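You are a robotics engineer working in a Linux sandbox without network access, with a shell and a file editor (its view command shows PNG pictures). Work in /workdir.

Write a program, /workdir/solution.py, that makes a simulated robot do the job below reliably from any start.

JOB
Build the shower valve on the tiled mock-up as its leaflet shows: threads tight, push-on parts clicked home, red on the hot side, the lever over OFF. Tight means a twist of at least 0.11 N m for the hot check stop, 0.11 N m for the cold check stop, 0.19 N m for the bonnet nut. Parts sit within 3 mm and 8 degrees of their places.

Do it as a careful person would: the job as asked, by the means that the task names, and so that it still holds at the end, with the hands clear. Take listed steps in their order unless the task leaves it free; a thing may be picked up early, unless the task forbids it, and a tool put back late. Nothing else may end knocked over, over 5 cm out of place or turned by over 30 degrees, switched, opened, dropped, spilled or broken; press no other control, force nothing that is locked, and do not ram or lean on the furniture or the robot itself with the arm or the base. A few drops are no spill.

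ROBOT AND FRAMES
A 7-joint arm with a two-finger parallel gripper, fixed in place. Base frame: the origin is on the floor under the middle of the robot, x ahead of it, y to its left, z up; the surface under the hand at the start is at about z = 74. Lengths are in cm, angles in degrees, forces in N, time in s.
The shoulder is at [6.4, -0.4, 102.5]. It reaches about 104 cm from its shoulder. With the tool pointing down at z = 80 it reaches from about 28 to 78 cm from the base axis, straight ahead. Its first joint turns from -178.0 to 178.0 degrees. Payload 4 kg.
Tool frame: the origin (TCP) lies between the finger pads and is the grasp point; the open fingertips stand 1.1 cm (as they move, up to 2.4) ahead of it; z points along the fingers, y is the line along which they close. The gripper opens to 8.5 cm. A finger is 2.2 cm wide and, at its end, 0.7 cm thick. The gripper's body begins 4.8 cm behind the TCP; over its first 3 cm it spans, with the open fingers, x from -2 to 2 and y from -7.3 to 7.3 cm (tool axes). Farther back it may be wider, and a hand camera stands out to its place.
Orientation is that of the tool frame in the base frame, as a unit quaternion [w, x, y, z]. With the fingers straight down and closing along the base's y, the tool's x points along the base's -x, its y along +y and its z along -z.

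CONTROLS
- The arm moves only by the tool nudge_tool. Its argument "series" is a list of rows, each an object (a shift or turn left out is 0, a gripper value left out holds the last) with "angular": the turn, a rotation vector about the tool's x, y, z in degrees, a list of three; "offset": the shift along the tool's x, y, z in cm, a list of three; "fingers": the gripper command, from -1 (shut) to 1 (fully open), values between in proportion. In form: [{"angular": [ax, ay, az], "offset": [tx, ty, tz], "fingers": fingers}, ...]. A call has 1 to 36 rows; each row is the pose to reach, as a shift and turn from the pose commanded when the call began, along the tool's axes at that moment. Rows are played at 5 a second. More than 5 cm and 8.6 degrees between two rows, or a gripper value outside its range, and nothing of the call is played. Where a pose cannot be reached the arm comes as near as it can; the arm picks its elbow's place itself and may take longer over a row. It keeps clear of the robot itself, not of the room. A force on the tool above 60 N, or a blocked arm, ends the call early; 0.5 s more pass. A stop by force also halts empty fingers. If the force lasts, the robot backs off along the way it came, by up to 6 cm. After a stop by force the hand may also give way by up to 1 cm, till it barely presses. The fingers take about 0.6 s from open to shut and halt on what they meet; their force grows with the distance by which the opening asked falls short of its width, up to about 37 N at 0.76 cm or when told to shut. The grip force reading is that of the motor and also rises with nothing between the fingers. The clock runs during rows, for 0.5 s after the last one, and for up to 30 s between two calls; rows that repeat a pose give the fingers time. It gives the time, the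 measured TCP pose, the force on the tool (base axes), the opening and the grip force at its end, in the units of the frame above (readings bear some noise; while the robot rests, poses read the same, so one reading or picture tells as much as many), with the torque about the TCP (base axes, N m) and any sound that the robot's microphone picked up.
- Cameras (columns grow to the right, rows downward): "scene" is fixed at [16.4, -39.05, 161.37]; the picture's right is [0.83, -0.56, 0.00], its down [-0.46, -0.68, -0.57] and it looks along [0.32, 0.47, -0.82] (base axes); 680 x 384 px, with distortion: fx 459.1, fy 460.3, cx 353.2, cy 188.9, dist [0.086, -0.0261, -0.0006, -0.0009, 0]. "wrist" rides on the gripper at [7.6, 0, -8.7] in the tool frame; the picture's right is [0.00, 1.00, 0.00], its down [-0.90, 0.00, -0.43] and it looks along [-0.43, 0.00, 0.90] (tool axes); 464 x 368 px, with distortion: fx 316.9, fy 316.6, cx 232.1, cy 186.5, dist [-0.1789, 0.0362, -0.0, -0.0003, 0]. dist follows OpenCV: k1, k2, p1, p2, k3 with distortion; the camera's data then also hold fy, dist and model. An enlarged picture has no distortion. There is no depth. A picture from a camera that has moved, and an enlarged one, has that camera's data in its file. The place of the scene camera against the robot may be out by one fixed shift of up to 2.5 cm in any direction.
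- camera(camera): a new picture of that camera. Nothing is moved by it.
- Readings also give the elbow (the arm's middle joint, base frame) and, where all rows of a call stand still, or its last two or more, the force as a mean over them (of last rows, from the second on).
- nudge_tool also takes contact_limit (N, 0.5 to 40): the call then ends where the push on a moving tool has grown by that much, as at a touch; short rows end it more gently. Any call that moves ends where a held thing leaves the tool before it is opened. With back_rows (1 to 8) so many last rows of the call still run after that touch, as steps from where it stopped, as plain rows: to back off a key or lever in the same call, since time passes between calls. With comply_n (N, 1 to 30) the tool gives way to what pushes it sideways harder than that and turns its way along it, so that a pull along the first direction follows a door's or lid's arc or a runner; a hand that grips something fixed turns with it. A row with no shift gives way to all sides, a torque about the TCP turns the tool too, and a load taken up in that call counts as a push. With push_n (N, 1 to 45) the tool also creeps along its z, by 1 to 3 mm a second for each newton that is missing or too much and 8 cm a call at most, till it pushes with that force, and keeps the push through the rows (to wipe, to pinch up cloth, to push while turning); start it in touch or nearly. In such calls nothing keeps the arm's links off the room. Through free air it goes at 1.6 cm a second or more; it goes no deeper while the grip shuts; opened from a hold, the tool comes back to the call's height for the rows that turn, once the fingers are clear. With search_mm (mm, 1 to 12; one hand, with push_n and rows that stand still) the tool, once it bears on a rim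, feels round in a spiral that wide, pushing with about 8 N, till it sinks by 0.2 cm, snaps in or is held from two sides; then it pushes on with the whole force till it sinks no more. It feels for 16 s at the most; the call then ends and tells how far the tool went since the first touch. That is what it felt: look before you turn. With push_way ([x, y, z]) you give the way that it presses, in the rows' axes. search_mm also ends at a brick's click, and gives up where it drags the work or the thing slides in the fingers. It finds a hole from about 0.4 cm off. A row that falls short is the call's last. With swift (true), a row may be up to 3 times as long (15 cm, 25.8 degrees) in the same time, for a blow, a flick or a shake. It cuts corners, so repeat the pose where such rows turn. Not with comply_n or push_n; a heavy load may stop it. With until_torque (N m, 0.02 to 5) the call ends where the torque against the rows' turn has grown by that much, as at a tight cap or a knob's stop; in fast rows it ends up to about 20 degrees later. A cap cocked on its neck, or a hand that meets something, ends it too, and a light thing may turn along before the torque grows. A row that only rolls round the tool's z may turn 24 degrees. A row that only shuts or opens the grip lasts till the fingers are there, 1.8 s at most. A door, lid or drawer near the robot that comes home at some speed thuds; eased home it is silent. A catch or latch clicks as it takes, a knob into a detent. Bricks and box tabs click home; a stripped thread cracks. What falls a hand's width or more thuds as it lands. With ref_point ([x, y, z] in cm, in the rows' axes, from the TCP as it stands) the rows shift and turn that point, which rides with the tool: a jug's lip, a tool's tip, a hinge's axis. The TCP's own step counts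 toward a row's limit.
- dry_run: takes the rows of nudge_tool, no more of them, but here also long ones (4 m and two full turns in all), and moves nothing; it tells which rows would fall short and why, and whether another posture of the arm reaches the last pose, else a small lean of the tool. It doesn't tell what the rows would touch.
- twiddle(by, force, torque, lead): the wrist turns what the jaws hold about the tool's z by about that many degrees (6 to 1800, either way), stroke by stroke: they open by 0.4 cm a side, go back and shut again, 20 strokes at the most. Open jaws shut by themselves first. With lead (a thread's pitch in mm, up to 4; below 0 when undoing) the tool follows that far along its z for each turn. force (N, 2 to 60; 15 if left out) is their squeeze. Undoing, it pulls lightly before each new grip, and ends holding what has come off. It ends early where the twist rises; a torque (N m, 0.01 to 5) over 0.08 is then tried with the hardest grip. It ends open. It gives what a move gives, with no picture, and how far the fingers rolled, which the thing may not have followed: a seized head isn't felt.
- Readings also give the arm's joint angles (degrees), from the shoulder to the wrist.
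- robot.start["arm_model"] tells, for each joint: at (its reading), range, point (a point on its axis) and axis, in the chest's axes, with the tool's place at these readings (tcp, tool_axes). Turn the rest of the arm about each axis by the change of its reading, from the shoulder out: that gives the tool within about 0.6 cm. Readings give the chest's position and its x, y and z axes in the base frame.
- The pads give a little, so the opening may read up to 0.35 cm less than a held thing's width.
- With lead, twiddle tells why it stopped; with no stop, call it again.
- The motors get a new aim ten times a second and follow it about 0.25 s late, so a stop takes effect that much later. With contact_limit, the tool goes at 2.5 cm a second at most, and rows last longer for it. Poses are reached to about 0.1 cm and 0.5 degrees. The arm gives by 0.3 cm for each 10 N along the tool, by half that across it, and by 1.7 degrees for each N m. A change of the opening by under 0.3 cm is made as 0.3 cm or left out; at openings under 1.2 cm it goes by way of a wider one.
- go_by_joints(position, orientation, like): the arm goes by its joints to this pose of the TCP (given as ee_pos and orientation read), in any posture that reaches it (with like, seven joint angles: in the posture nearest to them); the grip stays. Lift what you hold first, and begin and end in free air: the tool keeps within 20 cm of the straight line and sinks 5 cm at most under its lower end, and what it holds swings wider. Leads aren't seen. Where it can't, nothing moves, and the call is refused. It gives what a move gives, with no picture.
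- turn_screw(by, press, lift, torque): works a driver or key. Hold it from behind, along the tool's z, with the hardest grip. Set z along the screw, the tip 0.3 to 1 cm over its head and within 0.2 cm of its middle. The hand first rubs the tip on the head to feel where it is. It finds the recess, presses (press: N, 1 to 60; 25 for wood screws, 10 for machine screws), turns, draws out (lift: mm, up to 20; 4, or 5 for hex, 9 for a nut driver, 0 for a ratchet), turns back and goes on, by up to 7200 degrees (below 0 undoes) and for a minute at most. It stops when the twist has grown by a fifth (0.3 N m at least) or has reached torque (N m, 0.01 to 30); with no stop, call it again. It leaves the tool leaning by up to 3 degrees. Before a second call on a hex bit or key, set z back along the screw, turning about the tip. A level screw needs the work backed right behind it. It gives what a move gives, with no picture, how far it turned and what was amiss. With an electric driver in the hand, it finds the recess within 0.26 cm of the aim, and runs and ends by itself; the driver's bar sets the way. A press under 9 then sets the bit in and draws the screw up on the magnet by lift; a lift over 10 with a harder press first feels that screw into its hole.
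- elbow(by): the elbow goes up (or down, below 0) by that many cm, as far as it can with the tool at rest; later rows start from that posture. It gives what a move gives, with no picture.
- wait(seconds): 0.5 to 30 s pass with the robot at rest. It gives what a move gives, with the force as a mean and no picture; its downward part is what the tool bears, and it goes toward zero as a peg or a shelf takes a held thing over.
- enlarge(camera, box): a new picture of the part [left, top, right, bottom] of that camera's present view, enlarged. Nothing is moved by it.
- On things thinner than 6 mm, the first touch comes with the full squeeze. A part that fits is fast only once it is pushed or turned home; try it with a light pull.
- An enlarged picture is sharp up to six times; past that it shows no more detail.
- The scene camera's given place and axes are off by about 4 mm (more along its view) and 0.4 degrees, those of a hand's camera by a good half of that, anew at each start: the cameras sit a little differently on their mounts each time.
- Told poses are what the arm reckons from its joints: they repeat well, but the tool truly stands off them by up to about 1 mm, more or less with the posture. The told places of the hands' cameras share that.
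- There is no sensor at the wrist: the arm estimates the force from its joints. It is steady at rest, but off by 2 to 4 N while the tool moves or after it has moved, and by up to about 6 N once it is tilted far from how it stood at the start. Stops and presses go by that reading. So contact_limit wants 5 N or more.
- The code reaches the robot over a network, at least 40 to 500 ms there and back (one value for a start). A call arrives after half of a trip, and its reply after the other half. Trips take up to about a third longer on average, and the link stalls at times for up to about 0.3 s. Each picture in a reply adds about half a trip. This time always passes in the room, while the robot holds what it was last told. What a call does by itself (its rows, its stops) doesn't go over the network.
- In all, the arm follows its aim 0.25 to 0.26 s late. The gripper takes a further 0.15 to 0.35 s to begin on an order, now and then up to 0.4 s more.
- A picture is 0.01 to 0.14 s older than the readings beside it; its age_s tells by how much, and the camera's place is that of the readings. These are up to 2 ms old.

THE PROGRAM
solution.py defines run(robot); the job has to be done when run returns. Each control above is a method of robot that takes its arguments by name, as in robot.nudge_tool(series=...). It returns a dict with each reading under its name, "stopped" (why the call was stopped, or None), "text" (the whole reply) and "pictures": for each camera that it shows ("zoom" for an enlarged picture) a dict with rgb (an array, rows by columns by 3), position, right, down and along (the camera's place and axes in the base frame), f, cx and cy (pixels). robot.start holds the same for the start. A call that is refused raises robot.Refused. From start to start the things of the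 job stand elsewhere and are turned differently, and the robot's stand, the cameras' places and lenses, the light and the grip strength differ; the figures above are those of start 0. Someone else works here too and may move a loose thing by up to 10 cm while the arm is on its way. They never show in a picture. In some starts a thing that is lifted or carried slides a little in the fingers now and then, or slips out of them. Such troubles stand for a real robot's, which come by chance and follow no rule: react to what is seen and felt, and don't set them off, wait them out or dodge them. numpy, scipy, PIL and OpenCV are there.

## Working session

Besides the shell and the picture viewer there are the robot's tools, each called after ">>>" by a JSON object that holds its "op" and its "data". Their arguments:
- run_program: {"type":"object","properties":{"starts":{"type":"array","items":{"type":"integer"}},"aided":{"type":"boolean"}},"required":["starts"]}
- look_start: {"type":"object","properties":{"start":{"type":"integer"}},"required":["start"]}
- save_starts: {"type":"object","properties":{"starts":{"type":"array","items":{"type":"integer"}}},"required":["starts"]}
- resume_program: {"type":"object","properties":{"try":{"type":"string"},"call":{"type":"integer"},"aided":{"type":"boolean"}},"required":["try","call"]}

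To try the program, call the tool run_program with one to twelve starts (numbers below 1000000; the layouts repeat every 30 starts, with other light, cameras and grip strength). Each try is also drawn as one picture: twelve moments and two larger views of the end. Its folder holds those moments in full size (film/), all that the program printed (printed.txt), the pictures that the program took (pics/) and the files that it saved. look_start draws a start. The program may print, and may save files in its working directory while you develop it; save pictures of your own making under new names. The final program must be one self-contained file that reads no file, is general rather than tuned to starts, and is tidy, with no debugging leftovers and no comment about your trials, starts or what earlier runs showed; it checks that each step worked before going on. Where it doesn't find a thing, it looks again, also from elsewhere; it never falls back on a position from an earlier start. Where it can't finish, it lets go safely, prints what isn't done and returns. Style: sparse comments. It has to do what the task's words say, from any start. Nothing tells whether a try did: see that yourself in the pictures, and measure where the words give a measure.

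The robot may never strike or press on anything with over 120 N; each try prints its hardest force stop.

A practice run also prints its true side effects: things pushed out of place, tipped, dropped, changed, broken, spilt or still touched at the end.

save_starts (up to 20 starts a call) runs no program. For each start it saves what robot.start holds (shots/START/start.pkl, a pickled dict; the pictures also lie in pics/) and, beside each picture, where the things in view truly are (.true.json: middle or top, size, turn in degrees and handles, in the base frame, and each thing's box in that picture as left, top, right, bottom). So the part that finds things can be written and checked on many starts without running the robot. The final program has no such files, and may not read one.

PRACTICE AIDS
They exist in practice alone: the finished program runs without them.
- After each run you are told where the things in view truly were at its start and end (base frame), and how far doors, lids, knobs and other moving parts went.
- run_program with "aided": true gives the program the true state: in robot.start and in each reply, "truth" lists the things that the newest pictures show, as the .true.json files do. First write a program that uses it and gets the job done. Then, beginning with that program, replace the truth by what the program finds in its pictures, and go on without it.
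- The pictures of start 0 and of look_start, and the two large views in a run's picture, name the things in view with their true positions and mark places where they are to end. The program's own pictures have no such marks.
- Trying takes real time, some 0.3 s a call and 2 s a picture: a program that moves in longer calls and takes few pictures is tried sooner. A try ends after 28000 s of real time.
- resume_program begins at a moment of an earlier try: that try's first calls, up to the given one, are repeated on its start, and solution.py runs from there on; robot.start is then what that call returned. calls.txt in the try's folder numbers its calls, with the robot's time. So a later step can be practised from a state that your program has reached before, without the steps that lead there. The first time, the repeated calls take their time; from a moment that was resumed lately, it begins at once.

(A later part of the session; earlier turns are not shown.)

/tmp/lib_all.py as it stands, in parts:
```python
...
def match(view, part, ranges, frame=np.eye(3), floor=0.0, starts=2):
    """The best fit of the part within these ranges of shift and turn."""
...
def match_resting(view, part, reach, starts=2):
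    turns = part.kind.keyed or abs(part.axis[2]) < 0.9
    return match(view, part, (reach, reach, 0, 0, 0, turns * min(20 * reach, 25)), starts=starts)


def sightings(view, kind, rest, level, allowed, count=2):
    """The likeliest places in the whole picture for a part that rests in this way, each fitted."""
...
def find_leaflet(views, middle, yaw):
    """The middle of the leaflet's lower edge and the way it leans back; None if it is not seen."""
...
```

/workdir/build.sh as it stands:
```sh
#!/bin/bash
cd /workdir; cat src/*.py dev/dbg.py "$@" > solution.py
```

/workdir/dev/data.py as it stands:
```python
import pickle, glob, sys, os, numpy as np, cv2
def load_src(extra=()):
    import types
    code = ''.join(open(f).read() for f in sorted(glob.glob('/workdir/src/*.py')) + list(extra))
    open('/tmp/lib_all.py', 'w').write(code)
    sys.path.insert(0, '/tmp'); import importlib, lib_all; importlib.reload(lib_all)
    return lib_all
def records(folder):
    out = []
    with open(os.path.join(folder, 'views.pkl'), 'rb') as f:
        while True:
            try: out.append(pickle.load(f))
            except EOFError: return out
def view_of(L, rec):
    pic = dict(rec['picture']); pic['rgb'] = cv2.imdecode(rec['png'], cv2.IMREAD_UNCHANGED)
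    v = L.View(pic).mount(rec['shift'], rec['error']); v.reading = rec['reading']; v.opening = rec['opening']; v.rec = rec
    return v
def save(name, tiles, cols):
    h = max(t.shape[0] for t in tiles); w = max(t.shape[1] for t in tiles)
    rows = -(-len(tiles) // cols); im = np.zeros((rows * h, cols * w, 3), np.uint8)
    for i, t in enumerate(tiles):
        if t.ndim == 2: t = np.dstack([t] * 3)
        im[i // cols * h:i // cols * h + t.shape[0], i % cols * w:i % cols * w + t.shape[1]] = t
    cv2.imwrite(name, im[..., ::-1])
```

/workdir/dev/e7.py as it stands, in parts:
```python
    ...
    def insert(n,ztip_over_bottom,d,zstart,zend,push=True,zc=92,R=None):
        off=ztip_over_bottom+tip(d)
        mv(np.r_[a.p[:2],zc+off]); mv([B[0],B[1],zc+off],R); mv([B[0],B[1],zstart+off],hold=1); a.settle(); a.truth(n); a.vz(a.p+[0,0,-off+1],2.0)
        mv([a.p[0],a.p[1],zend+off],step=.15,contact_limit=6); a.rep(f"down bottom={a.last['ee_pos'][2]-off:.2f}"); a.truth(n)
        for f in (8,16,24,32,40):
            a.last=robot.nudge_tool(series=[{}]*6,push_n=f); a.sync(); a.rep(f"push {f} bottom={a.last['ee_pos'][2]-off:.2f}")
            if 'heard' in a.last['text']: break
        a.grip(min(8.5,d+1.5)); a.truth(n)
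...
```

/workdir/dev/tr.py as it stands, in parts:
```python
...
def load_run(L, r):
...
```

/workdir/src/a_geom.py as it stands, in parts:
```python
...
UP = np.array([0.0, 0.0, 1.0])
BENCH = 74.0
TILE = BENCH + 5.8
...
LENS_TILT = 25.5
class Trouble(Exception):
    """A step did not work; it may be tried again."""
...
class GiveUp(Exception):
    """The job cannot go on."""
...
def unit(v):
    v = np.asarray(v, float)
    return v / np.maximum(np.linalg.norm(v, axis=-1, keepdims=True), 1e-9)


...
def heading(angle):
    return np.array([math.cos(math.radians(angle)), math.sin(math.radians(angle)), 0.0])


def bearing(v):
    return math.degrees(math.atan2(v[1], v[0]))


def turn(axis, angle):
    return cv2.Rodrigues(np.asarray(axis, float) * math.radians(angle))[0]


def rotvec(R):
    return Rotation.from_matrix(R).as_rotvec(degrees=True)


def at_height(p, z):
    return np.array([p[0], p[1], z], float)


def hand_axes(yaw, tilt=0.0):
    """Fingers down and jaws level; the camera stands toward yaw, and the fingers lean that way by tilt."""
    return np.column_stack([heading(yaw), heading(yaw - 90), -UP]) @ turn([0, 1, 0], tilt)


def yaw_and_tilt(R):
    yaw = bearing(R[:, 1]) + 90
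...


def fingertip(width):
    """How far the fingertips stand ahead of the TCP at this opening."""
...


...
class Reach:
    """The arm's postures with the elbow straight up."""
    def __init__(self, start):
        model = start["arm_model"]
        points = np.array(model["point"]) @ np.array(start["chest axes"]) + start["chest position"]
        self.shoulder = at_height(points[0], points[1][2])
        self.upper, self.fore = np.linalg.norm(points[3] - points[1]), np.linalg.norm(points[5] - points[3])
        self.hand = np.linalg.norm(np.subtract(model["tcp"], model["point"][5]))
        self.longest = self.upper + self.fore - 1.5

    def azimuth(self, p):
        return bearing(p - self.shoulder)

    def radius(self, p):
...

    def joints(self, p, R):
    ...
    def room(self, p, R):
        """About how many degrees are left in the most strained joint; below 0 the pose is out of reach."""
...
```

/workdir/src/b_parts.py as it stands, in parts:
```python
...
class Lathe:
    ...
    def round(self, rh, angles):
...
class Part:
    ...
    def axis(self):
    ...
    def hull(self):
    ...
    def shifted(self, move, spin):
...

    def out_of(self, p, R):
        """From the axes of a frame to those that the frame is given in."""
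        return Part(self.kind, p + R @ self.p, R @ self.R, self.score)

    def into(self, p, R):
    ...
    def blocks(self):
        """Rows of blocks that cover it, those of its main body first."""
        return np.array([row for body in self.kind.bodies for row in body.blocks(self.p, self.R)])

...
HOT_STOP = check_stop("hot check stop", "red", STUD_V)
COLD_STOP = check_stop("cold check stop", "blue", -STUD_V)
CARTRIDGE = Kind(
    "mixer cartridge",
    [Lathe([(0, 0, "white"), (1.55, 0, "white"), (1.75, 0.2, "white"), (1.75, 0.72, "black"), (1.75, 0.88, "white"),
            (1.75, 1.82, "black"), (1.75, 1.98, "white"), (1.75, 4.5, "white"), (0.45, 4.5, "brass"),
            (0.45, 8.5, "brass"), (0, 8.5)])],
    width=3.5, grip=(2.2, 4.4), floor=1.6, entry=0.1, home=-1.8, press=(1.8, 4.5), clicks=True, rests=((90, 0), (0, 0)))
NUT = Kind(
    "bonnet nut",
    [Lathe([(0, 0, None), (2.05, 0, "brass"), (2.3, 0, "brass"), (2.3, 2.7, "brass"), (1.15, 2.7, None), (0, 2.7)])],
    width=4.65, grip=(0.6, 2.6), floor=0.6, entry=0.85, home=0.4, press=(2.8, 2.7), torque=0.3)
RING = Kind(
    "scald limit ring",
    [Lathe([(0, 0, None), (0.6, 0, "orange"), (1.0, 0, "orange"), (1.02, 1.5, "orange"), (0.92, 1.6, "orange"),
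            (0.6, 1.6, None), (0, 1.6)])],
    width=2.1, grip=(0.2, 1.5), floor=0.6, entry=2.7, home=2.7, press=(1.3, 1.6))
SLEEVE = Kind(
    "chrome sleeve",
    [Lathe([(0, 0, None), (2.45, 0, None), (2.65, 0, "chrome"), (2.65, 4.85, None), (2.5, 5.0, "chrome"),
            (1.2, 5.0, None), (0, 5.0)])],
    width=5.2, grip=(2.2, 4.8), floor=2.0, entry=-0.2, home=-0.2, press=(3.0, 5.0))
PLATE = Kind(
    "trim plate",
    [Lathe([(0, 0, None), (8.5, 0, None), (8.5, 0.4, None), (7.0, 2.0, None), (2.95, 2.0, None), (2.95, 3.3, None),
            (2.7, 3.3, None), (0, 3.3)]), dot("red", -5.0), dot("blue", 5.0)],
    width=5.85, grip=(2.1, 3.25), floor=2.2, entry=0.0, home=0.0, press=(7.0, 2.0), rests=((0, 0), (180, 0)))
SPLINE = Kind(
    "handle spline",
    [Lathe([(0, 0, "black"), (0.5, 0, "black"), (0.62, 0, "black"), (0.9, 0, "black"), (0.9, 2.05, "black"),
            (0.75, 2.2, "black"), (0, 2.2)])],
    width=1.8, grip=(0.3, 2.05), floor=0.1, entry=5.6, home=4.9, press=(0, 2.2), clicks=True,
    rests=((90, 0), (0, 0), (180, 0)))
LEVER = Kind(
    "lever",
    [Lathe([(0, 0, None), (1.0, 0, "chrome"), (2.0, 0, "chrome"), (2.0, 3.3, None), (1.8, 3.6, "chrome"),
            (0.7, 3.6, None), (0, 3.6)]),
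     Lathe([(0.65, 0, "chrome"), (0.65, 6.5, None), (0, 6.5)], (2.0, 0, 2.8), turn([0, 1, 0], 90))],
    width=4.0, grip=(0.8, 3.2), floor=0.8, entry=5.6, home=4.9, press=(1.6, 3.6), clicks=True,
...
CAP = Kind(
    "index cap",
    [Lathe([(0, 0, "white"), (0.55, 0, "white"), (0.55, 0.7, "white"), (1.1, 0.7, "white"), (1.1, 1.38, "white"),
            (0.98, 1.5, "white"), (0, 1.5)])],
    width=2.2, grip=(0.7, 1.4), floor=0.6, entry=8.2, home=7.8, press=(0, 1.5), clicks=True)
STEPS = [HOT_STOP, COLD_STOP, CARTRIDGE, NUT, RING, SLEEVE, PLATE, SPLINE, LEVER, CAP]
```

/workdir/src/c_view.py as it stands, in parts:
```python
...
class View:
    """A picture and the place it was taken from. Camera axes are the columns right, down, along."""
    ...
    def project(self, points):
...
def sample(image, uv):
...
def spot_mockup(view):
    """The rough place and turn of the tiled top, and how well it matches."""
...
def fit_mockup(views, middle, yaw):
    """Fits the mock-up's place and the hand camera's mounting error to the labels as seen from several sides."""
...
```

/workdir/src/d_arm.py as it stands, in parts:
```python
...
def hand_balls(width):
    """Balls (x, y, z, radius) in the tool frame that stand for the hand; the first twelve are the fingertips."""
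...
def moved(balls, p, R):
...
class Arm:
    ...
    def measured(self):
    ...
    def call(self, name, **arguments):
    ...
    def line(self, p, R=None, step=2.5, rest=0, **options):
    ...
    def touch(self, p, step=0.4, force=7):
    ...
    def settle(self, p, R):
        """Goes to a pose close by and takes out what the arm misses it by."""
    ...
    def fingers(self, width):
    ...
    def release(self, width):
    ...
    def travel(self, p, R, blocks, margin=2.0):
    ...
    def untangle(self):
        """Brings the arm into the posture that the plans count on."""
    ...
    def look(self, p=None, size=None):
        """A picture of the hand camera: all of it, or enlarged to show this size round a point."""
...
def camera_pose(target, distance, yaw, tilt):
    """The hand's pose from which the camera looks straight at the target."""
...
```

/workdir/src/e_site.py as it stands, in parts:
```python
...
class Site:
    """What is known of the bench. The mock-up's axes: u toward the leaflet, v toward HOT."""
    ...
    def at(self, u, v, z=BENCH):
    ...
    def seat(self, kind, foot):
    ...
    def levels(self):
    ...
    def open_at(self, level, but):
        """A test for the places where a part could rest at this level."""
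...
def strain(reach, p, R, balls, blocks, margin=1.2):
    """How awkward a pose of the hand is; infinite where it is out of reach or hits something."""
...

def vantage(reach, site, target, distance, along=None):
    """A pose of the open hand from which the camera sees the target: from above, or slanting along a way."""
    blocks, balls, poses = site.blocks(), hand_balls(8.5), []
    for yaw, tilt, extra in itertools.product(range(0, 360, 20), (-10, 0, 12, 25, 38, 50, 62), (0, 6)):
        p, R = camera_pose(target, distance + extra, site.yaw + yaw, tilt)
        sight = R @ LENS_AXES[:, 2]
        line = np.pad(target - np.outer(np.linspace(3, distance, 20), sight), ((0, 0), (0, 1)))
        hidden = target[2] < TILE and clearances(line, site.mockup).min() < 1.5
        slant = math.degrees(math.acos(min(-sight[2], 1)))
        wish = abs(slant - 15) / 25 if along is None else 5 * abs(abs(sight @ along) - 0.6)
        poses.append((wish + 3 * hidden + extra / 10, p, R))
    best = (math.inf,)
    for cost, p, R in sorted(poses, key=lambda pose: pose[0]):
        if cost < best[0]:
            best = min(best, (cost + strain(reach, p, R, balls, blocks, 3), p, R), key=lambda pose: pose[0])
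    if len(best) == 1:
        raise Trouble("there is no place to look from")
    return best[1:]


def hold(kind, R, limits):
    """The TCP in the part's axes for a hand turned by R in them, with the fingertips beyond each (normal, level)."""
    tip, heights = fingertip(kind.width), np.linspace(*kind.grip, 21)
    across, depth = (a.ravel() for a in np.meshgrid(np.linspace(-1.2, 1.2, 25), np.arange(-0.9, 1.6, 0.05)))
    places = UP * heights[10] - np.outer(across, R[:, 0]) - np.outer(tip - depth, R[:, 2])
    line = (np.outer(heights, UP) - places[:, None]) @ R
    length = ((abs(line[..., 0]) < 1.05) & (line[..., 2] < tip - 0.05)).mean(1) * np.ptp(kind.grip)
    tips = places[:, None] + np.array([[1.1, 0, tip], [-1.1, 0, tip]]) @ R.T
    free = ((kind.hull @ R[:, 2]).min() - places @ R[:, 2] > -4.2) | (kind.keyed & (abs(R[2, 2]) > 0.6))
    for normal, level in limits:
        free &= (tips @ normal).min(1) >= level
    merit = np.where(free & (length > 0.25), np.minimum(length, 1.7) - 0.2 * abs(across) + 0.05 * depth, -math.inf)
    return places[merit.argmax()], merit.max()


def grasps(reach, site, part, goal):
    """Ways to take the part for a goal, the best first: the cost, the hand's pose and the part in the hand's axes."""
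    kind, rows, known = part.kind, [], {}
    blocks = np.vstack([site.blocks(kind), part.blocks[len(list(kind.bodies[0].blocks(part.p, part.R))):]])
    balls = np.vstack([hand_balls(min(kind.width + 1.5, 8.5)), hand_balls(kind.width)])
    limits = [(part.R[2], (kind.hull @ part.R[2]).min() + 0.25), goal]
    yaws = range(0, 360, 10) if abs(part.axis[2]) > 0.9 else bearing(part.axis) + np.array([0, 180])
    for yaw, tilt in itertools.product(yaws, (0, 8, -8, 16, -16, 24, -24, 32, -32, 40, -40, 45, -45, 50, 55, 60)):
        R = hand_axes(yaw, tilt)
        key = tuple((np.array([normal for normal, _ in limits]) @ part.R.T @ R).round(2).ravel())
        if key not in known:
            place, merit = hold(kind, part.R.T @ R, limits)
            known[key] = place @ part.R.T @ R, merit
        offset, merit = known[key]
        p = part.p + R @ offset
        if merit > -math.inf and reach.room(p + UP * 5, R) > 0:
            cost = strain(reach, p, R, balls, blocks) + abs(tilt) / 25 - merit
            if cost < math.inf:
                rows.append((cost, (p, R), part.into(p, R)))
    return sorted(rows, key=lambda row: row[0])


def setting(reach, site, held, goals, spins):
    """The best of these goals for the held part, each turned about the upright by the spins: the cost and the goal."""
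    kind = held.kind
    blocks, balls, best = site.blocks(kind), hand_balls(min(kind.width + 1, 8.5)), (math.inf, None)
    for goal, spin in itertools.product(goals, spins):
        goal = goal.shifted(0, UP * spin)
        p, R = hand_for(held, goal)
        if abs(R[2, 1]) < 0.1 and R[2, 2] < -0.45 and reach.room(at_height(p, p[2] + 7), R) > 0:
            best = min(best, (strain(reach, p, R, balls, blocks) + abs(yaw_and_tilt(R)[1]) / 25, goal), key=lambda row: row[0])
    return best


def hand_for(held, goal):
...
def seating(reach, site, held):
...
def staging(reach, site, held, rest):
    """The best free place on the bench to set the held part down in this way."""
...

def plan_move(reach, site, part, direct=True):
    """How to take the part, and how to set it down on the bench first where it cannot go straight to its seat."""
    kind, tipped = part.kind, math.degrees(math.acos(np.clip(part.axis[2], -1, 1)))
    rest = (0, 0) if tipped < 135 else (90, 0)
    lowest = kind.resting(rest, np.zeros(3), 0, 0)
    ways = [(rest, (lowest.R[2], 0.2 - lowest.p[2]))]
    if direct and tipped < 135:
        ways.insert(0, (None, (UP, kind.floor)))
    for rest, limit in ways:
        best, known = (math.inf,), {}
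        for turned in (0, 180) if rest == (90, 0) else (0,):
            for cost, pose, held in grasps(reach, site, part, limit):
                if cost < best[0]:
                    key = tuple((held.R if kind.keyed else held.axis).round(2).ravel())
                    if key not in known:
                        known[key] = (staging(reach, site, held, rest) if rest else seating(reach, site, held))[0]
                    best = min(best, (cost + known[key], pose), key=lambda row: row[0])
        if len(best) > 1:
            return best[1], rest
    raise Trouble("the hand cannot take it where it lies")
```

```bash
cd /workdir; python3 - <<'EOF'
s = open('src/e_site.py').read()
s = s.replace('''    free = ((kind.hull @ R[:, 2]).min() - places @ R[:, 2] > -4.2) | (kind.keyed & (abs(R[2, 2]) > 0.6))
''', '''    top = (UP * kind.height - places) @ R
    free = (top[:, 2] > -4.2) | (abs(top[:, 0]) > 3)
''')
i = s.index('def grasps'); j = s.index('def setting')
s = s[:i] + '''def grasps(reach, site, part, limit):
    """Ways to take the part, the best first: the cost, the hand's pose and the part in the hand's axes."""
    kind, rows, known = part.kind, [], {}
    blocks = np.vstack([site.blocks(kind), *(row for body in kind.bodies[1:] for row in body.blocks(part.p, part.R))])
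    balls = np.vstack([hand_balls(kind.width + 1.5), hand_balls(kind.width)])
    yaws = range(0, 360, 10) if abs(part.axis[2]) > 0.9 else bearing(part.axis) + np.array([0, 180])
    for yaw, tilt in itertools.product(yaws, (0, 8, -8, 16, -16, 24, -24, 32, -32, 40, -40, 45, -45, 50, 55, 60)):
        R = hand_axes(yaw, tilt)
        part = part.squared_to(R)
        key = tuple((R.T @ part.axis).round(2))
        if key not in known:
            place, merit = hold(kind, part.R.T @ R, [(part.R[2], (kind.hull @ part.R[2]).min() + 0.25), limit])
            known[key] = place @ part.R.T @ R, merit
        offset, merit = known[key]
        p = part.p + R @ offset
        if merit > -math.inf and reach.room(p + UP * 5, R) > 0:
            rows.append((strain(reach, p, R, balls, blocks) + abs(tilt) / 25 + 2 - merit, (p, R), part.into(p, R)))
    return sorted(rows, key=lambda row: row[0])


''' + s[j:]
i = s.index('        for turned in (0, 180)'); j = s.index('        if len(best) > 1')
s = s[:i] + '''        for cost, pose, held in grasps(reach, site, part, limit):
            if cost < best[0]:
                key = tuple(held.R.round(2).ravel())
                if key not in known:
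                    known[key] = (staging(reach, site, held, rest) if rest else seating(reach, site, held))[0]
                best = min(best, (cost + known[key], pose), key=lambda row: row[0])
''' + s[j:]
open('src/e_site.py', 'w').write(s)
s = open('src/b_parts.py').read()
s = s.replace('''    def out_of(self, p, R):''', '''    def squared_to(self, R):
        """A round part spun about its axis so that its y lies along the jaws and its x points away from the hand."""
        if self.kind.keyed:
            return self
        x = unit(np.cross(R[:, 1], self.axis))
        x = x if x @ R[:, 2] > -1e-6 else -x
        return Part(self.kind, self.p, np.column_stack([x, np.cross(self.axis, x), self.axis]), self.score)

    def out_of(self, p, R):''')
s = s.replace('''        """Rows of blocks that cover it, those of its main body first."""\n''', '')
open('src/b_parts.py', 'w').write(s)
EOF
cat > src/f_job.py <<'EOF'


# ---------------------------------------------------------------- the job

SEARCH_ORDER = [PLATE, CARTRIDGE, NUT, RING, HOT_STOP, COLD_STOP, SPLINE, CAP, SLEEVE, LEVER]
SURVEY = [(8, -30), (-22, -30), (-22, -2), (-20, 26), (10, 26), (8, -3)]
WIDER_SURVEY = [(-8, 34), (-8, 10), (-32, 12), (-32, -16), (-8, -18), (-8, -46), (20, -40), (16, -14), (18, 14), (22, 36)]
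GOOD = 0.33


class Job:
    def __init__(self, robot):
        self.robot, self.arm = robot, Arm(robot)
        self.reach = self.arm.reach
        self.site = None
        self.doubted = []

    def go(self, p, R, margin=2.0):
        held = self.arm.load and self.arm.load.kind
        self.arm.travel(p, R, self.site.blocks(held), margin)

    def view_of(self, target, distance, size=None, along=None):
        if self.arm.width < 8.2:
            self.arm.fingers(8.5)
        self.go(*vantage(self.reach, self.site, target, distance, along))
        return self.arm.look(target, size) if size else self.arm.look()

    # -------- finding things

    def find_mockup(self):
        arm, scene = self.arm, View(self.robot.start["pictures"]["scene"])
        arm.line(at_height(arm.p, max(arm.p[2], 103)))
        arm.untangle()
        score, middle, yaw = spot_mockup(scene)
        aims = [middle] * (score > 0.5) + [at_height(self.reach.shoulder + 58 * heading(a), TILE) for a in (0, -45, 45)]
        for aim in aims:
            arm.travel(*camera_pose(aim, 34, self.reach.azimuth(aim) + 90, 0), arm.mockup)
            score, middle, yaw = spot_mockup(arm.look())
            if score > 0.6:
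                try:
                    return self.calibrate(middle, yaw)
                except Trouble as trouble:
                    print(trouble)
        raise GiveUp("the mock-up was not found")

    def calibrate(self, middle, yaw):
        arm, site, views = self.arm, Site(middle, yaw), []
        self.site = site
        for u, v, distance, roll, tilt in [(0, 0, 26, 90, 0), (1, 9, 15, 90, 0), (1, -9, 15, 90, 0), (-4, -14, 36, 0, 20),
                                           (0, 0, 24, 0, 0), (-4, 14, 36, 0, 20), (1, 9, 15, -90, 0), (1, -9, 15, -90, 0)]:
            self.go(*camera_pose(site.at(u, v, TILE), distance, yaw + roll, tilt))
            TAG[0] = "calib"  # DBG
            views.append(arm.look())
        site.middle, site.yaw, arm.shift, arm.error = fit_mockup(views, middle, yaw)
        pickle.dump((site.middle, site.yaw, arm.shift, arm.error), open("mock.pkl", "wb"))  # DBG
        spots = np.array([site.at(u, v, TILE) for u in (-6, 6) for v in (-6, -3, 3, 6)])
        arm.tile = np.median([sample(view.log, view.project(spots)) for view in views[3:6]], axis=(0, 1))
        arm.mockup = site.mockup

    def candidates(self, view, kind, rests, levels):
        found = [part for level in levels for rest in rests
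                 for part in sightings(view, kind, rest, level, self.site.open_at(level, kind))]
        return [part for part in found
                if not any(old.kind is kind and np.linalg.norm(old.middle - part.middle) < 1.5 for old in self.doubted)]

    def survey(self):
        """Looks over the bench and notes the leaflet and each part's likeliest place."""
        site, views = self.site, []
        for u, v in SURVEY:
            TAG[0] = "survey"  # DBG
            views.append(self.overview(site.at(u, v)))
        site.leaflet = find_leaflet(views, site.middle, site.yaw)
        for kind in SEARCH_ORDER:
            found = [part for view in views for part in self.candidates(view, kind, kind.rests[:1], [BENCH])]
            backing = [sum(other.score ** 2 for other in found if np.linalg.norm(other.middle - part.middle) < 1) * part.score
                       for part in found]
            if found and max(part.score for part in found) > 0.25:
                site.loose[kind] = found[np.argmax(backing)]
            log_part("survey", kind, site.loose.get(kind))  # DBG

    def overview(self, target):
        p, R = camera_pose(target, 42, self.site.yaw, LENS_TILT)
        if strain(self.reach, p, R, hand_balls(8.5), self.site.blocks(), 3) > 2:
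            return self.view_of(target, 38)
        if self.arm.width < 8.2:
            self.arm.fingers(8.5)
        self.go(p, R)
        return self.arm.look()

    def inspect(self, guess):
        """A close look at where the part should be; gives it as it rests there, or None."""
        kind, level = guess.kind, min(self.site.levels(), key=lambda z: abs(z - guess.hull[:, 2].min()))
        for _ in range(2):
            lying = abs(guess.axis[2]) < 0.5
            TAG[0] = "inspect " + kind.name  # DBG
            view = self.view_of(guess.middle, max(20, 1.7 * kind.span), kind.span + 5, guess.axis if lying else None)
            found = self.candidates(view, kind, kind.rests, [level]) + [match_resting(view, guess, 0.6)]
            part = max(found, key=lambda fit: fit.score)
            if abs(part.axis[2]) < 0.5 and not kind.keyed:
                found.append(match_resting(view, part.shifted(0, UP * 180), 0.3))
                part = max(found, key=lambda fit: fit.score)
            log_part("inspect", kind, part, found)  # DBG
            if part.score < GOOD:
                return None
            if np.linalg.norm(part.middle - guess.middle) < 2 and (abs(part.axis[2]) > 0.5 or abs(part.axis @ guess.axis) > 0.8):
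                break
            guess = part
        return part

    def locate(self, kind, near=None):
        """Finds the part: where it was last, then round about there, then all over the bench."""
        site = self.site
        last = site.loose.get(kind)
        part = last and self.inspect(last)
        if not part:
            site.loose.pop(kind, None)
            self.doubted = [last] if last else []
            near = last.middle if last else near if near is not None else site.middle
            aims = [at_height(near, BENCH)] + sorted((site.at(u, v) for u, v in SURVEY), key=lambda p: np.linalg.norm(p - near))
            aims += sorted((site.at(u, v) for u, v in WIDER_SURVEY), key=lambda p: np.linalg.norm(p - near))
            part = self.search(kind, aims)
        site.loose[kind] = part
        return part

    def search(self, kind, aims):
        weak = []
        for aim in aims:
            try:
                TAG[0] = "search " + kind.name  # DBG
                found = self.candidates(self.overview(aim), kind, kind.rests, self.site.levels())
                for guess in sorted(found, key=lambda fit: -fit.score)[:2]:
                    log_part("sight", kind, guess)  # DBG
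                    if guess.score > GOOD and not any(np.linalg.norm(old.middle - guess.middle) < 1.5 for old in self.doubted):
                        part = self.inspect(guess)
                        if part:
                            return part
                        self.doubted.append(guess)
            except Trouble as trouble:
                print(f"looking for the {kind.name}: {trouble}")
                self.back_off()
        raise GiveUp(f"the {kind.name} was not found")

    # -------- moving parts

    def pick(self, part, direct):
        """Takes the part; tells how it is to be set down first, if it cannot go straight to its seat."""
        arm, kind = self.arm, part.kind
        for _ in range(3):
            (p, R), rest = plan_move(self.reach, self.site, part, direct)
            tips = moved(hand_balls(kind.width + 1.5), p, R)[:12, 2].min()
            hover = p + UP * (part.hull[:, 2].max() + 1.2 - tips)
            self.go(hover, R, margin=1.0)
            arm.fingers(kind.width + 1.5)
            TAG[0] = "hover " + kind.name  # DBG
            seen = match_resting(arm.look(part.middle, kind.span + 3), part, 0.8)
            log_part("hover", kind, seen)  # DBG
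            if seen.score < 0.6 * GOOD + 0.2 * part.score:
                raise Trouble("it is not where it was")
            self.site.loose[kind] = seen
            swing = bearing(seen.axis) - bearing(part.axis) if abs(part.axis[2]) < 0.9 else 0
            p, R = seen.middle + turn(UP, swing) @ (p - part.middle), turn(UP, swing) @ R
            shift, part = np.abs(seen.hull - part.hull).max(), seen
            if shift < 0.6:
                break
        arm.settle(at_height(p, hover[2]), R)
        if arm.touch(p, step=0.5):
            raise Trouble("the fingers met something on their way down")
        arm.settle(p, R)
        arm.fingers(0)
        if abs(arm.width - kind.width + 0.05) > 0.35:
            raise Trouble(f"the jaws closed to {arm.width:.1f} cm")
        held = part.squared_to(R).into(*arm.measured())
        held.p[1] = 0
        arm.load, arm.held_width = held, arm.width
        arm.line(arm.p + UP * 2.5, step=0.8)
        del self.site.loose[kind]
        return rest

    def see_load(self):
        """Measures how the part sits in the fingers."""
        arm, held = self.arm, self.arm.load
        TAG[0] = "held " + held.kind.name  # DBG
        view = arm.look(held.out_of(arm.p, arm.R).middle, held.kind.span + 3.5)
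        part, spin = held.out_of(*view.tool), 10 * held.kind.keyed * abs(held.axis[2])
        seen = match(view, part, (0.3, 0.1, 0.3, 0, 3, spin), view.tool[1])
        wide = match(view, part, (1.5, 0.1, 1.8, 0, 35, spin), view.tool[1], starts=5)
        log_held(held, seen.into(*view.tool), wide.into(*view.tool))  # DBG
        seen = wide if wide.score > seen.score + 0.04 else seen
        if seen.score < 0.25:
            return False
        arm.load = seen.into(*view.tool)
        return True

    def lower(self, goal, clear):
        """Brings the held part over the goal, its foot at the height clear, and lowers it till it touches."""
        arm = self.arm
        p, R = hand_for(arm.load, goal)
        arm.settle(p + UP * (clear - goal.p[2]), R)
        arm.touch(p - UP * 0.3, step=0.3)
        return arm.load.out_of(*arm.measured()).p[2] - goal.p[2]

    def let_go(self):
        arm = self.arm
        part = arm.load.out_of(*arm.measured())
        arm.release(min(part.kind.width + 1.0, 8.5))
        return part

    def set_down(self, rest):
        arm = self.arm
        self.see_load()
        goal = staging(self.reach, self.site, arm.load, rest)[1]
        if goal is None:
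            goal = staging(self.reach, self.site, arm.load, (90, 0))[1]
        if goal is None:
            raise Trouble("there is no place to set it down")
        p, R = hand_for(arm.load, goal)
        self.go(p + UP * 2, R)
        self.see_load()
        self.lower(goal, goal.p[2] + 2)
        self.site.loose[goal.kind] = goal
        self.let_go()
        arm.line(arm.p + UP * (goal.kind.height + 1), step=1.5)

    def set_in(self):
        """Sets the held part on its seat; False if the hand holds it in a way that does not allow that."""
        arm, site, kind = self.arm, self.site, self.arm.load.kind
        clear = max([TILE + 1.2] + [part.hull[:, 2].max() for part in site.built.values()]) + 1.0
        goal = seating(self.reach, site, arm.load)[1]
        for attempt in range(3):
            for _ in range(3):
                if goal is None:
                    return False
                p, R = hand_for(arm.load, goal)
                self.go(p + UP * (clear - goal.p[2]), R, margin=0.9)
                before = arm.load
                self.see_load()
                if np.abs(arm.load.hull - before.hull).max() < 0.35:
                    break
                goal = seating(self.reach, site, arm.load)[1]
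            short = self.lower(goal, clear)
            print("DBG short", round(short, 2), arm.sounds)
            if short > 0.35:
                still = [{"offset": [0, 0, 0]}] * 3
                arm.call("nudge_tool", series=still, push_n=12, search_mm=3, push_way=(-arm.R[2]).tolist())
                short = arm.load.out_of(*arm.measured()).p[2] - goal.p[2]
                print("DBG searched", round(short, 2), arm.sounds)
            if short <= 0.35:
                site.built[kind] = site.seat(kind, kind.entry)
                self.let_go()
                return True
            arm.line(arm.p + UP * (clear - goal.p[2] - short), step=0.8)
        return False

    def stand_over(self, kind, opening, tips):
        """Brings the upright hand over the seated part, its fingertips at this height when at this opening."""
        arm, site = self.arm, self.site
        top = max(part.hull[:, 2].max() for part in site.built.values())
        p = at_height(site.seat(kind, 0).p, tips + fingertip(opening))
        blocks = np.vstack([site.blocks(kind), *(row for body in kind.bodies[1:] for row in body.blocks(site.built[kind].p, site.built[kind].R))])
        now = yaw_and_tilt(arm.R)[0]
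        yaw = min(now + np.arange(-180, 180, 15), key=lambda a: abs(a - now) / 200 + strain(
            self.reach, p, hand_axes(a), hand_balls(opening), blocks))
        return p, hand_axes(yaw), top

    def tighten(self, kind):
        arm, site = self.arm, self.site
        p, R, top = self.stand_over(kind, kind.width, TILE + kind.entry + kind.floor + 0.3)
        if np.linalg.norm(rotvec(R @ arm.R.T)) > 6:
            arm.line(at_height(arm.p, top + 3.2), step=1.5)
            self.go(at_height(p, top + 3.2), R, margin=0.8)
            arm.settle(at_height(p, top + 3.2), R)
            if arm.touch(p, step=0.5):
                raise Trouble("the fingers met something on their way down")
        arm.settle(p, R)
        for _ in range(4):
            reply = arm.call("twiddle", by=1500, lead=1.5, torque=kind.torque)
            print("DBG twiddle", round(p[2] - arm.p[2], 2), reply["stopped"], reply["text"].splitlines()[-1][:200])
            if reply["stopped"]:
                break
        arm.line(at_height(arm.p, top + 3.2), step=1.5)
        if "rose to the torque" not in str(reply["stopped"]):
            raise Trouble("it did not come tight")

    def press(self, kind, force):
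        """Bears on the seated part with the fingertips; gives the height of its foot over the tile."""
        arm, (opening, height) = self.arm, kind.press
        p, R, top = self.stand_over(kind, opening, TILE + kind.entry + height + 0.6)
        hover = at_height(p, top + 3.2)
        if arm.p[2] < hover[2] - 0.1:
            arm.line(at_height(arm.p, hover[2]), step=1.5)
        self.go(hover, R, margin=0.5)
        arm.fingers(opening)
        arm.settle(hover, R)
        tip = fingertip(arm.width)
        if not arm.touch(at_height(p, TILE + kind.home + height + tip - 0.5), step=0.3):
            arm.line(hover, step=1.5)
            raise Trouble("it is not on its seat")
        print("DBG touch", round(arm.measured()[0][2] - tip - height - TILE, 2), end=" ")
        for push in range(15, force + 1, 10):
            if "snap" not in arm.sounds:
                arm.call("nudge_tool", series=[{"offset": [0, 0, 0]}] * 6, push_n=push)
                print("DBG push", push, round(arm.measured()[0][2] - tip - height - TILE, 2), arm.sounds, end=" ")
        foot = arm.measured()[0][2] - tip - height - TILE
        print("DBG foot", round(foot, 2))
        arm.line(hover, step=1.5)
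        return foot

    def fasten(self, kind):
        if kind.torque:
            self.tighten(kind)
        foot = self.press(kind, 0 if kind.torque else 45)
        self.site.built[kind] = self.site.seat(kind, foot)
        TAG[0] = "built " + kind.name  # DBG
        self.arm.fingers(8.5); self.arm.look(self.site.built[kind].middle, kind.span + 4)  # DBG

    def back_off(self):
        arm = self.arm
        arm.p, arm.R = arm.measured()
        if arm.load is None and 0.5 < arm.width < 7:
            arm.fingers(arm.width + 1)
        arm.line(arm.p + UP * 5, step=1.5)

    def install(self, kind):
        near, direct = None, True
        for _ in range(8):
            try:
                self.arm.sounds = ""
                rest = self.pick(self.locate(kind, near), direct)
                if rest is None and self.set_in():
                    return self.fasten(kind)
                self.set_down(rest or (0, 0))
            except Trouble as trouble:
                print(f"{kind.name}: {trouble}")
                near = self.arm.measured()[0]
                if self.arm.load is not None:
                    raise GiveUp("trouble with a held part")
                self.site.built.pop(kind, None)
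                self.back_off()
        raise GiveUp(f"the {kind.name} would not go in")


def run(robot):
    robot = Spy(robot)  # DBG
    job = Job(robot)
    try:
        job.find_mockup()
        job.survey()
        for kind in STEPS:
            print("DBG ==", kind.name, job.arm.reply["time_s"])
            job.install(kind)
    except (GiveUp, Trouble) as reason:
        print("Stopped:", reason)
EOF
cat > dev/dbg.py <<'EOF'


import pickle, time
LOG = {"views": [], "calls": []}
def trace(*a):
    with open('trace.txt', 'a') as f: print(*a, file=f)
def log_call(arm, name, arguments):
    r = arm.reply
    ex = [l[:260] for l in r['text'].split('\n') if not l.startswith(('time_s','ee_pos','orientation','contact_force','torque','gripper_w','grip_force','joint','elbow','chest','mean force'))]
    a = {k: v for k, v in arguments.items() if k not in ('series', 'position', 'orientation', 'like', 'push_way')}
    trace(' ', r['time_s'], name[:5], len(arguments.get('series', [])), a or '', r['ee_pos'], np.round(yaw_and_tilt(arm.measured()[1]), 1).tolist(), 'F', r['contact_force'], 'w', r['gripper_width'], 'j', np.round(r['joint angles']).astype(int).tolist(), ex or '')
TAG = [None]
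LAST = {}
def log_view(arm, view, picture):
    held = arm.load and (arm.load.kind.name, arm.load.p, arm.load.R)
    rec = dict(picture={k: v for k, v in picture.items() if k != 'rgb'}, png=cv2.imencode('.png', picture['rgb'])[1], reading=view.reading, opening=view.opening, shift=arm.shift, error=arm.error, tag=TAG[0], truth=LAST.get('truth'), t=arm.reply['time_s'], held=held, tile=arm.tile)
    with open('views.pkl', 'ab') as f: pickle.dump(rec, f)
    LOG['views'].append(0)
    trace('  view', len(LOG['views']) - 1, TAG[0])
def true_of(kind):
    for t in LAST.get('all', {}).values():
        if t['name'].endswith(kind.name): return t
def log_part(what, kind, part, found=()):
    t = true_of(kind); s = ''
    if part:
        with open('fits.pkl', 'ab') as f: pickle.dump((len(LOG['views']) - 1, what, kind.name, part.p, part.R, part.score), f)
        s = f"{part.score:.2f} at {part.middle.round(2)} tip {math.degrees(math.acos(np.clip(part.axis[2], -1, 1))):.0f} yaw {bearing(part.R[:, 0] if kind.keyed else part.axis):.0f}"
        s += ' others ' + str(sorted({(round(f.score, 2), round(float(f.axis[2])), round(bearing(f.axis) / 30) * 30 * (abs(f.axis[2]) < .5).item()) for f in found}, reverse=True)[1:4]) if found else ''
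    trace('*', what, kind.name, s, '| true', t and (t['centre'], t['yaw'], t['tilt']))
def log_held(held, *fits):
    for f in fits:
        with open('fits.pkl', 'ab') as g: pickle.dump((len(LOG['views']) - 1, 'held', f.kind.name, f.p, f.R, f.score), g)
    t = true_of(held.kind)
    trace('* held', held.kind.name, *[f"{f.score:.2f} d {(f.middle - held.middle).round(2)} w {rotvec(f.R @ held.R.T).round(1)}" for f in fits], '| true', t and (t['centre'], t['yaw'], t['tilt']))
class Spy:
    def __init__(s, robot): s._r = robot; s.start = robot.start; s.Refused = robot.Refused; s._note(robot.start)
    def _note(s, r):
        LAST['truth'] = r.get('truth')
        for t in r.get('truth') or []: LAST.setdefault('all', {})[t['name']] = t
    def __getattr__(s, n):
        f = getattr(s._r, n)
        def g(**k):
            r = f(**k)
            if r.get('pictures'): s._note(r)
            return r
        return g
_print = print
def print(*a, **k):
    if 'file' not in k:
        trace('#', *a)
        if str(a[0]).startswith('DBG'): return
    _print(*a, **k)
EOF
./build.sh
cat > dev/p1.py <<'EOF'
import sys, time, json; sys.path.insert(0,'/workdir/dev')
from tr import *
L = load_src()
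np.set_printoptions(precision=1, suppress=True, linewidth=200)
for r in sorted(glob.glob('runs/011_*') + glob.glob('runs/012_*'))[int(sys.argv[1])::int(sys.argv[2])]:
    views, truth, mid, yaw = load_run(L, r); s = r.split('start')[1]
    reach = L.Reach(pickle.load(open(f'shots/{s}/start.pkl', 'rb')))
    site = L.Site(mid, yaw); site.leaflet = L.find_leaflet([v for v in views if v.tag == 'survey'], mid, yaw)
    site.loose = {p.kind: p for p in truth.values()}
    out = []; t0 = time.time()
    for k in L.STEPS:
        part = site.loose.get(k)
        if part:
            try:
                L.vantage(reach, site, part.middle, max(20, 1.7 * k.span), part.axis if abs(part.axis[2]) < .5 else None)
                (p, R), rest = L.plan_move(reach, site, part)
                held = part.squared_to(R).into(p, R)
                c, goal = L.staging(reach, site, held, rest) if rest else L.seating(reach, site, held)
                p2, R2 = L.hand_for(held, goal)
                out.append(f"{k.name.split()[-1]} r{reach.radius(p):.0f} t{L.yaw_and_tilt(R)[1]:.0f}>{L.yaw_and_tilt(R2)[1]:.0f}" + (' STAGE' if rest else '') + f' c{c:.1f}')
            except L.Trouble as e: out.append(f'{k.name} FAIL {e}')
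            del site.loose[k]
        site.built[k] = site.seat(k, k.home)
    print(s, '; '.join(out), round(time.time() - t0))
EOF
python3 dev/p1.py 0 1 | grep -v DBG
```

```text
0 stop r32 t-8>-8 c1.2; stop r39 t0>0 c0.7; cartridge r61 t55>-35 c1.7; nut r51 t0>0 c0.2; ring r59 t0>0 c1.8; sleeve r37 t0>0 c0.3; plate r44 t0>0 c0.5; handle spline FAIL the hand cannot take it where it lies; lever r73 t16>16 c0.7; cap r75 t16>16 c1.2 4
11 stop r72 t8>8 c1.2; stop r39 t0>0 c0.7; mixer cartridge FAIL the hand cannot take it where it lies; nut r55 t0>0 c0.2; ring r59 t0>0 c1.8; sleeve r82 t24>24 c1.3; plate r44 t0>0 c0.5; spline r67 t32>-58 c2.7; lever r80 t-24>-24 c1.7; cap r54 t0>0 c0.5 5
1 stop r57 t0>0 c0.7; stop r54 t0>0 c0.7; cartridge r67 t32>-58 c2.7; nut r71 t8>8 c0.5; ring r61 t0>0 c1.8; sleeve r82 t45>45 c2.1; plate r50 t0>0 c0.3; spline r50 t32>-58 c2.7; lever r78 t24>24 c1.8; cap r32 t-8>-8 c0.9 5
2 stop r44 t0>0 c0.7; stop r63 t-8>-8 c1.2; mixer cartridge FAIL the hand cannot take it where it lies; nut r41 t0>0 c0.3; ring r69 t8>8 c2.1; sleeve r68 t0>0 c0.3; plate r50 t0>0 c0.4; spline r48 t32>-58 c2.7; lever FAIL the hand cannot take it where it lies; cap r82 t24>24 c1.6 5
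3 stop r69 t8>8 c1.2; stop r70 t8>8 c1.2; mixer cartridge FAIL the hand cannot take it where it lies; nut r62 t0>0 c0.3; ring r41 t0>0 c1.8; sleeve r57 t0>0 c0.3; plate r48 t0>0 c0.3; handle spline FAIL the hand cannot take it where it lies; lever r65 t0>0 c0.0; cap r46 t0>0 c0.5 5
4 stop r44 t0>0 c0.7; stop r61 t0>0 c0.7; mixer cartridge FAIL the hand cannot take it where it lies; nut r63 t0>0 c0.2; ring r66 t0>0 c1.8; sleeve r52 t0>0 c0.3; plate r58 t0>0 c0.4; handle spline FAIL the hand cannot take it where it lies; lever FAIL the hand cannot take it where it lies; cap r46 t0>0 c0.5 5
5 stop r58 t0>0 c0.7; stop r63 t0>0 c0.7; mixer cartridge FAIL the hand cannot take it where it lies; nut r68 t0>0 c0.3; ring r51 t0>0 c1.8; sleeve r41 t0>0 c0.3; plate r44 t0>0 c0.4; handle spline FAIL the hand cannot take it where it lies; lever r69 t0>0 c0.0; cap r58 t0>0 c0.5 5
6 stop r70 t8>8 c1.2; stop r57 t0>0 c0.7; mixer cartridge FAIL the hand cannot take it where it lies; nut r45 t0>0 c0.3; ring r53 t0>0 c1.8; sleeve r70 t8>8 c0.6; plate r55 t0>0 c0.4; spline r40 t-45>45 c2.0; lever r75 t-8>-8 c0.5; cap r54 t0>0 c0.5 5
7 stop r70 t8>8 c1.2; stop r69 t8>8 c1.2; cartridge r60 t-32>58 c2.7; nut r55 t0>0 c0.3; ring r38 t0>0 c1.8; sleeve r40 t0>0 c0.3; plate r46 t0>0 c0.3; spline r54 t32>-58 c2.7; lever r65 t0>0 c0.0; cap r54 t0>0 c0.5 4
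8 stop r78 t24>24 c1.7; stop r65 t0>0 c0.7; cartridge r64 t32>-58 c2.7; nut r44 t0>0 c0.2; ring r62 t0>0 c1.8; sleeve r53 t0>0 c0.3; plate r57 t0>0 c0.3; handle spline FAIL the hand cannot take it where it lies; lever r75 t16>16 c0.7; cap r70 t8>8 c0.9 4
```

```bash
cd /workdir; cat > dev/p2.py <<'EOF'
import sys; sys.path.insert(0,'/workdir/dev')
from tr import *
L = load_src(); st = pickle.load(open('shots/0/start.pkl', 'rb')); reach = L.Reach(st)
print(st['arm_model']['range'], reach.hand)
for r, z, ts in ((42, 76, (20, 35, 50)), (58, 76, (20, 35, 50)), (72, 76, (20, 35, 50)), (56, 87, (40, 60, 75, 90))):
    for t in ts:
        print(r, z, t, *[str(reach.joints(np.array([6.4 + r, 0, z]), L.hand_axes(b, t))[[3, 4, 5, 6]].round().astype(int).tolist()).replace(' ', '').ljust(20) for b in (0, 30, 60, 90, 120, 150, 179)])
EOF
python3 dev/p2.py
```

```text
[[-175.0, 175.0], [-126.0, 126.0], [-175.0, 175.0], [2.0, 145.0], [-175.0, 175.0], [-117.0, 117.0], [-175.0, 175.0]] 30.95000807754337
42 76 20 [131,180,9,-180]     [128,-98,13,135]     [119,-54,24,124]     [109,-33,38,132]     [99,-20,49,146]      [91,-10,57,162]      [89,0,60,179]       
42 76 35 [144,180,44,180]     [137,-133,36,-178]   [122,-77,36,158]     [104,-43,50,148]     [88,-25,66,153]      [76,-12,78,165]      [71,0,83,179]       
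42 76 50 [153,180,88,180]     [142,-132,62,-162]   [121,-82,51,173]     [98,-48,64,157]      [76,-29,83,156]      [58,-15,98,165]      [51,-1,105,179]     
58 76 20 [100,0,13,0]         [97,-32,22,65]       [87,-31,39,94]       [73,-24,56,115]      [58,-16,72,135]      [46,-9,84,157]       [41,0,89,179]       
58 76 35 [115,180,17,-180]    [108,-101,23,138]    [92,-57,42,124]      [69,-37,66,128]      [41,-25,91,138]      [2,-15,120,153]      [2,-1,123,179]      
58 76 50 [125,180,49,-180]    [116,-125,44,169]    [93,-74,53,145]      [62,-47,78,135]      [4,-37,118,129]      [2,-22,130,152]      [2,-1,134,179]      
72 76 20 [66,0,34,0]          [61,-17,41,46]       [46,-22,60,78]       [11,-20,89,99]       [2,-16,103,125]      [2,-9,109,152]       [2,0,111,179]       
72 76 35 [85,0,4,0]           [78,-56,26,87]       [55,-43,55,98]       [2,-34,96,102]       [2,-28,110,126]      [2,-16,120,152]      [2,-1,123,179]      
72 76 50 [97,180,26,-180]     [88,-106,33,139]     [59,-62,58,118]      [2,-48,100,106]      [2,-39,118,126]      [2,-23,130,150]      [2,-1,135,179]      
56 87 40 [121,180,12,-180]    [114,-88,27,124]     [95,-55,51,120]      [70,-39,76,126]      [41,-28,102,136]     [2,-19,131,150]      [2,-1,135,179]      
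56 87 60 [135,180,57,-180]    [124,-121,53,167]    [98,-75,64,144]      [65,-51,89,134]      [2,-48,130,120]      [2,-30,143,144]      [2,-1,149,179]      
56 87 75 [139,180,92,180]     [126,-124,76,-179]   [97,-82,77,156]      [59,-60,100,137]     [2,-61,135,116]      [2,-43,151,136]      [2,-2,159,178]      
56 87 90 [135,180,118,180]    [122,-122,96,-171]   [93,-87,91,163]      [52,-69,110,138]     [2,-75,139,109]      [2,-61,158,121]      [2,-3,169,177]      
```

```bash
cd /workdir; python3 - <<'EOF'
s = open('src/e_site.py').read()
s = s.replace("if abs(R[2, 1]) < 0.1 and R[2, 2] < -0.45 and reach.room(at_height(p, p[2] + 7), R) > 0:\n            best = min(best, (strain(reach, p, R, balls, blocks) + abs(yaw_and_tilt(R)[1]) / 25, goal), key=lambda row: row[0])",
"""if abs(R[2, 1]) < 0.1 and R[2, 2] < 0.05 and reach.room(p + UP * 7, R) > 0:
            radial = abs(goal.axis @ heading(reach.azimuth(goal.p)))
            cost = strain(reach, p, R, balls, blocks) + lean_cost(yaw_and_tilt(R)[1]) + 3 * radial
            best = min(best, (cost, goal), key=lambda row: row[0])""")
s = s.replace("+ abs(tilt) / 25 + 2 - merit", "+ lean_cost(tilt) + 2 - merit")
s = s.replace('''def vantage(''', '''def lean_cost(tilt):
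    """Leaning costs more with the camera on the low side."""
    return abs(tilt) / 30 + (tilt / (80 if tilt > 0 else 50)) ** 2


def vantage(''')
i = s.index('def plan_move'); j = s.index('    for rest, limit in ways')
s = s[:i] + '''def plan_move(reach, site, part):
    """How to take the part, and how to set it down on the bench first where it cannot go straight to its seat."""
    kind = part.kind
    upright, lying = (0, 0), (90, 0)
    ways = [None, upright] if part.axis[2] > 0.7 else [None, upright, lying] if part.axis[2] > -0.7 else [lying]
    for rest in ways:
        resting = rest and kind.resting(rest, np.zeros(3), 0, 0)
        limit = (resting.R[2], 0.2 - resting.p[2]) if rest else (UP, kind.floor)
''' + s[j + len("    for rest, limit in ways:\n"):]
open('src/e_site.py', 'w').write(s)
s = open('src/f_job.py').read()
s = s.replace("def pick(self, part, direct):", "def pick(self, part):").replace("plan_move(self.reach, self.site, part, direct)", "plan_move(self.reach, self.site, part)").replace("near, direct = None, True", "near = None").replace("self.locate(kind, near), direct)", "self.locate(kind, near))")
open('src/f_job.py', 'w').write(s)
EOF
sed -i "s/(' STAGE' if rest else '')/(f' STAGE{rest[0]}' if rest else '')/; s/            try:/            try:/; s/out.append(f\"{k.name.split()\[-1\]} r/if k in (L.CARTRIDGE, L.SPLINE, L.LEVER) or c > 2 or rest: out.append(f\"{k.name.split()[-1]} r/" dev/p1.py; python3 dev/p1.py 0 1 | grep -v DBG
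```

```text
0 cartridge r61 t55>-35 c1.9; spline r59 t-16>74 c3.8; lever r73 t16>16 c0.6 4
11 mixer cartridge FAIL the hand cannot take it where it lies; spline r68 t-16>74 c3.8; lever r80 t-24>-24 c1.7 5
1 cartridge r67 t-24>66 c3.3; sleeve r82 t45>45 c2.1; spline r51 t-8>82 c4.3; lever r78 t24>24 c1.8 5
2 cartridge r57 t0>-0 STAGE90 c0.2; ring r69 t8>8 c2.1; spline r48 t-8>82 c4.2; lever FAIL the hand cannot take it where it lies 5
3 mixer cartridge FAIL the hand cannot take it where it lies; handle spline FAIL the hand cannot take it where it lies; lever r65 t0>0 c0.0 5
4 cartridge r49 t-16>74 c3.8; spline r41 t0>0 STAGE90 c0.3; lever FAIL the hand cannot take it where it lies 5
5 mixer cartridge FAIL the hand cannot take it where it lies; handle spline FAIL the hand cannot take it where it lies; lever r69 t0>0 c0.0 5
6 cartridge r37 t-24>66 c3.2; spline r40 t-16>74 c3.6; lever r75 t-8>-8 c0.5 4
7 cartridge r60 t-16>74 c4.0; spline r54 t-8>82 c4.3; lever r65 t0>0 c0.0 5
8 cartridge r64 t-24>66 c3.2; handle spline FAIL the hand cannot take it where it lies; lever r75 t16>16 c0.6 4
```

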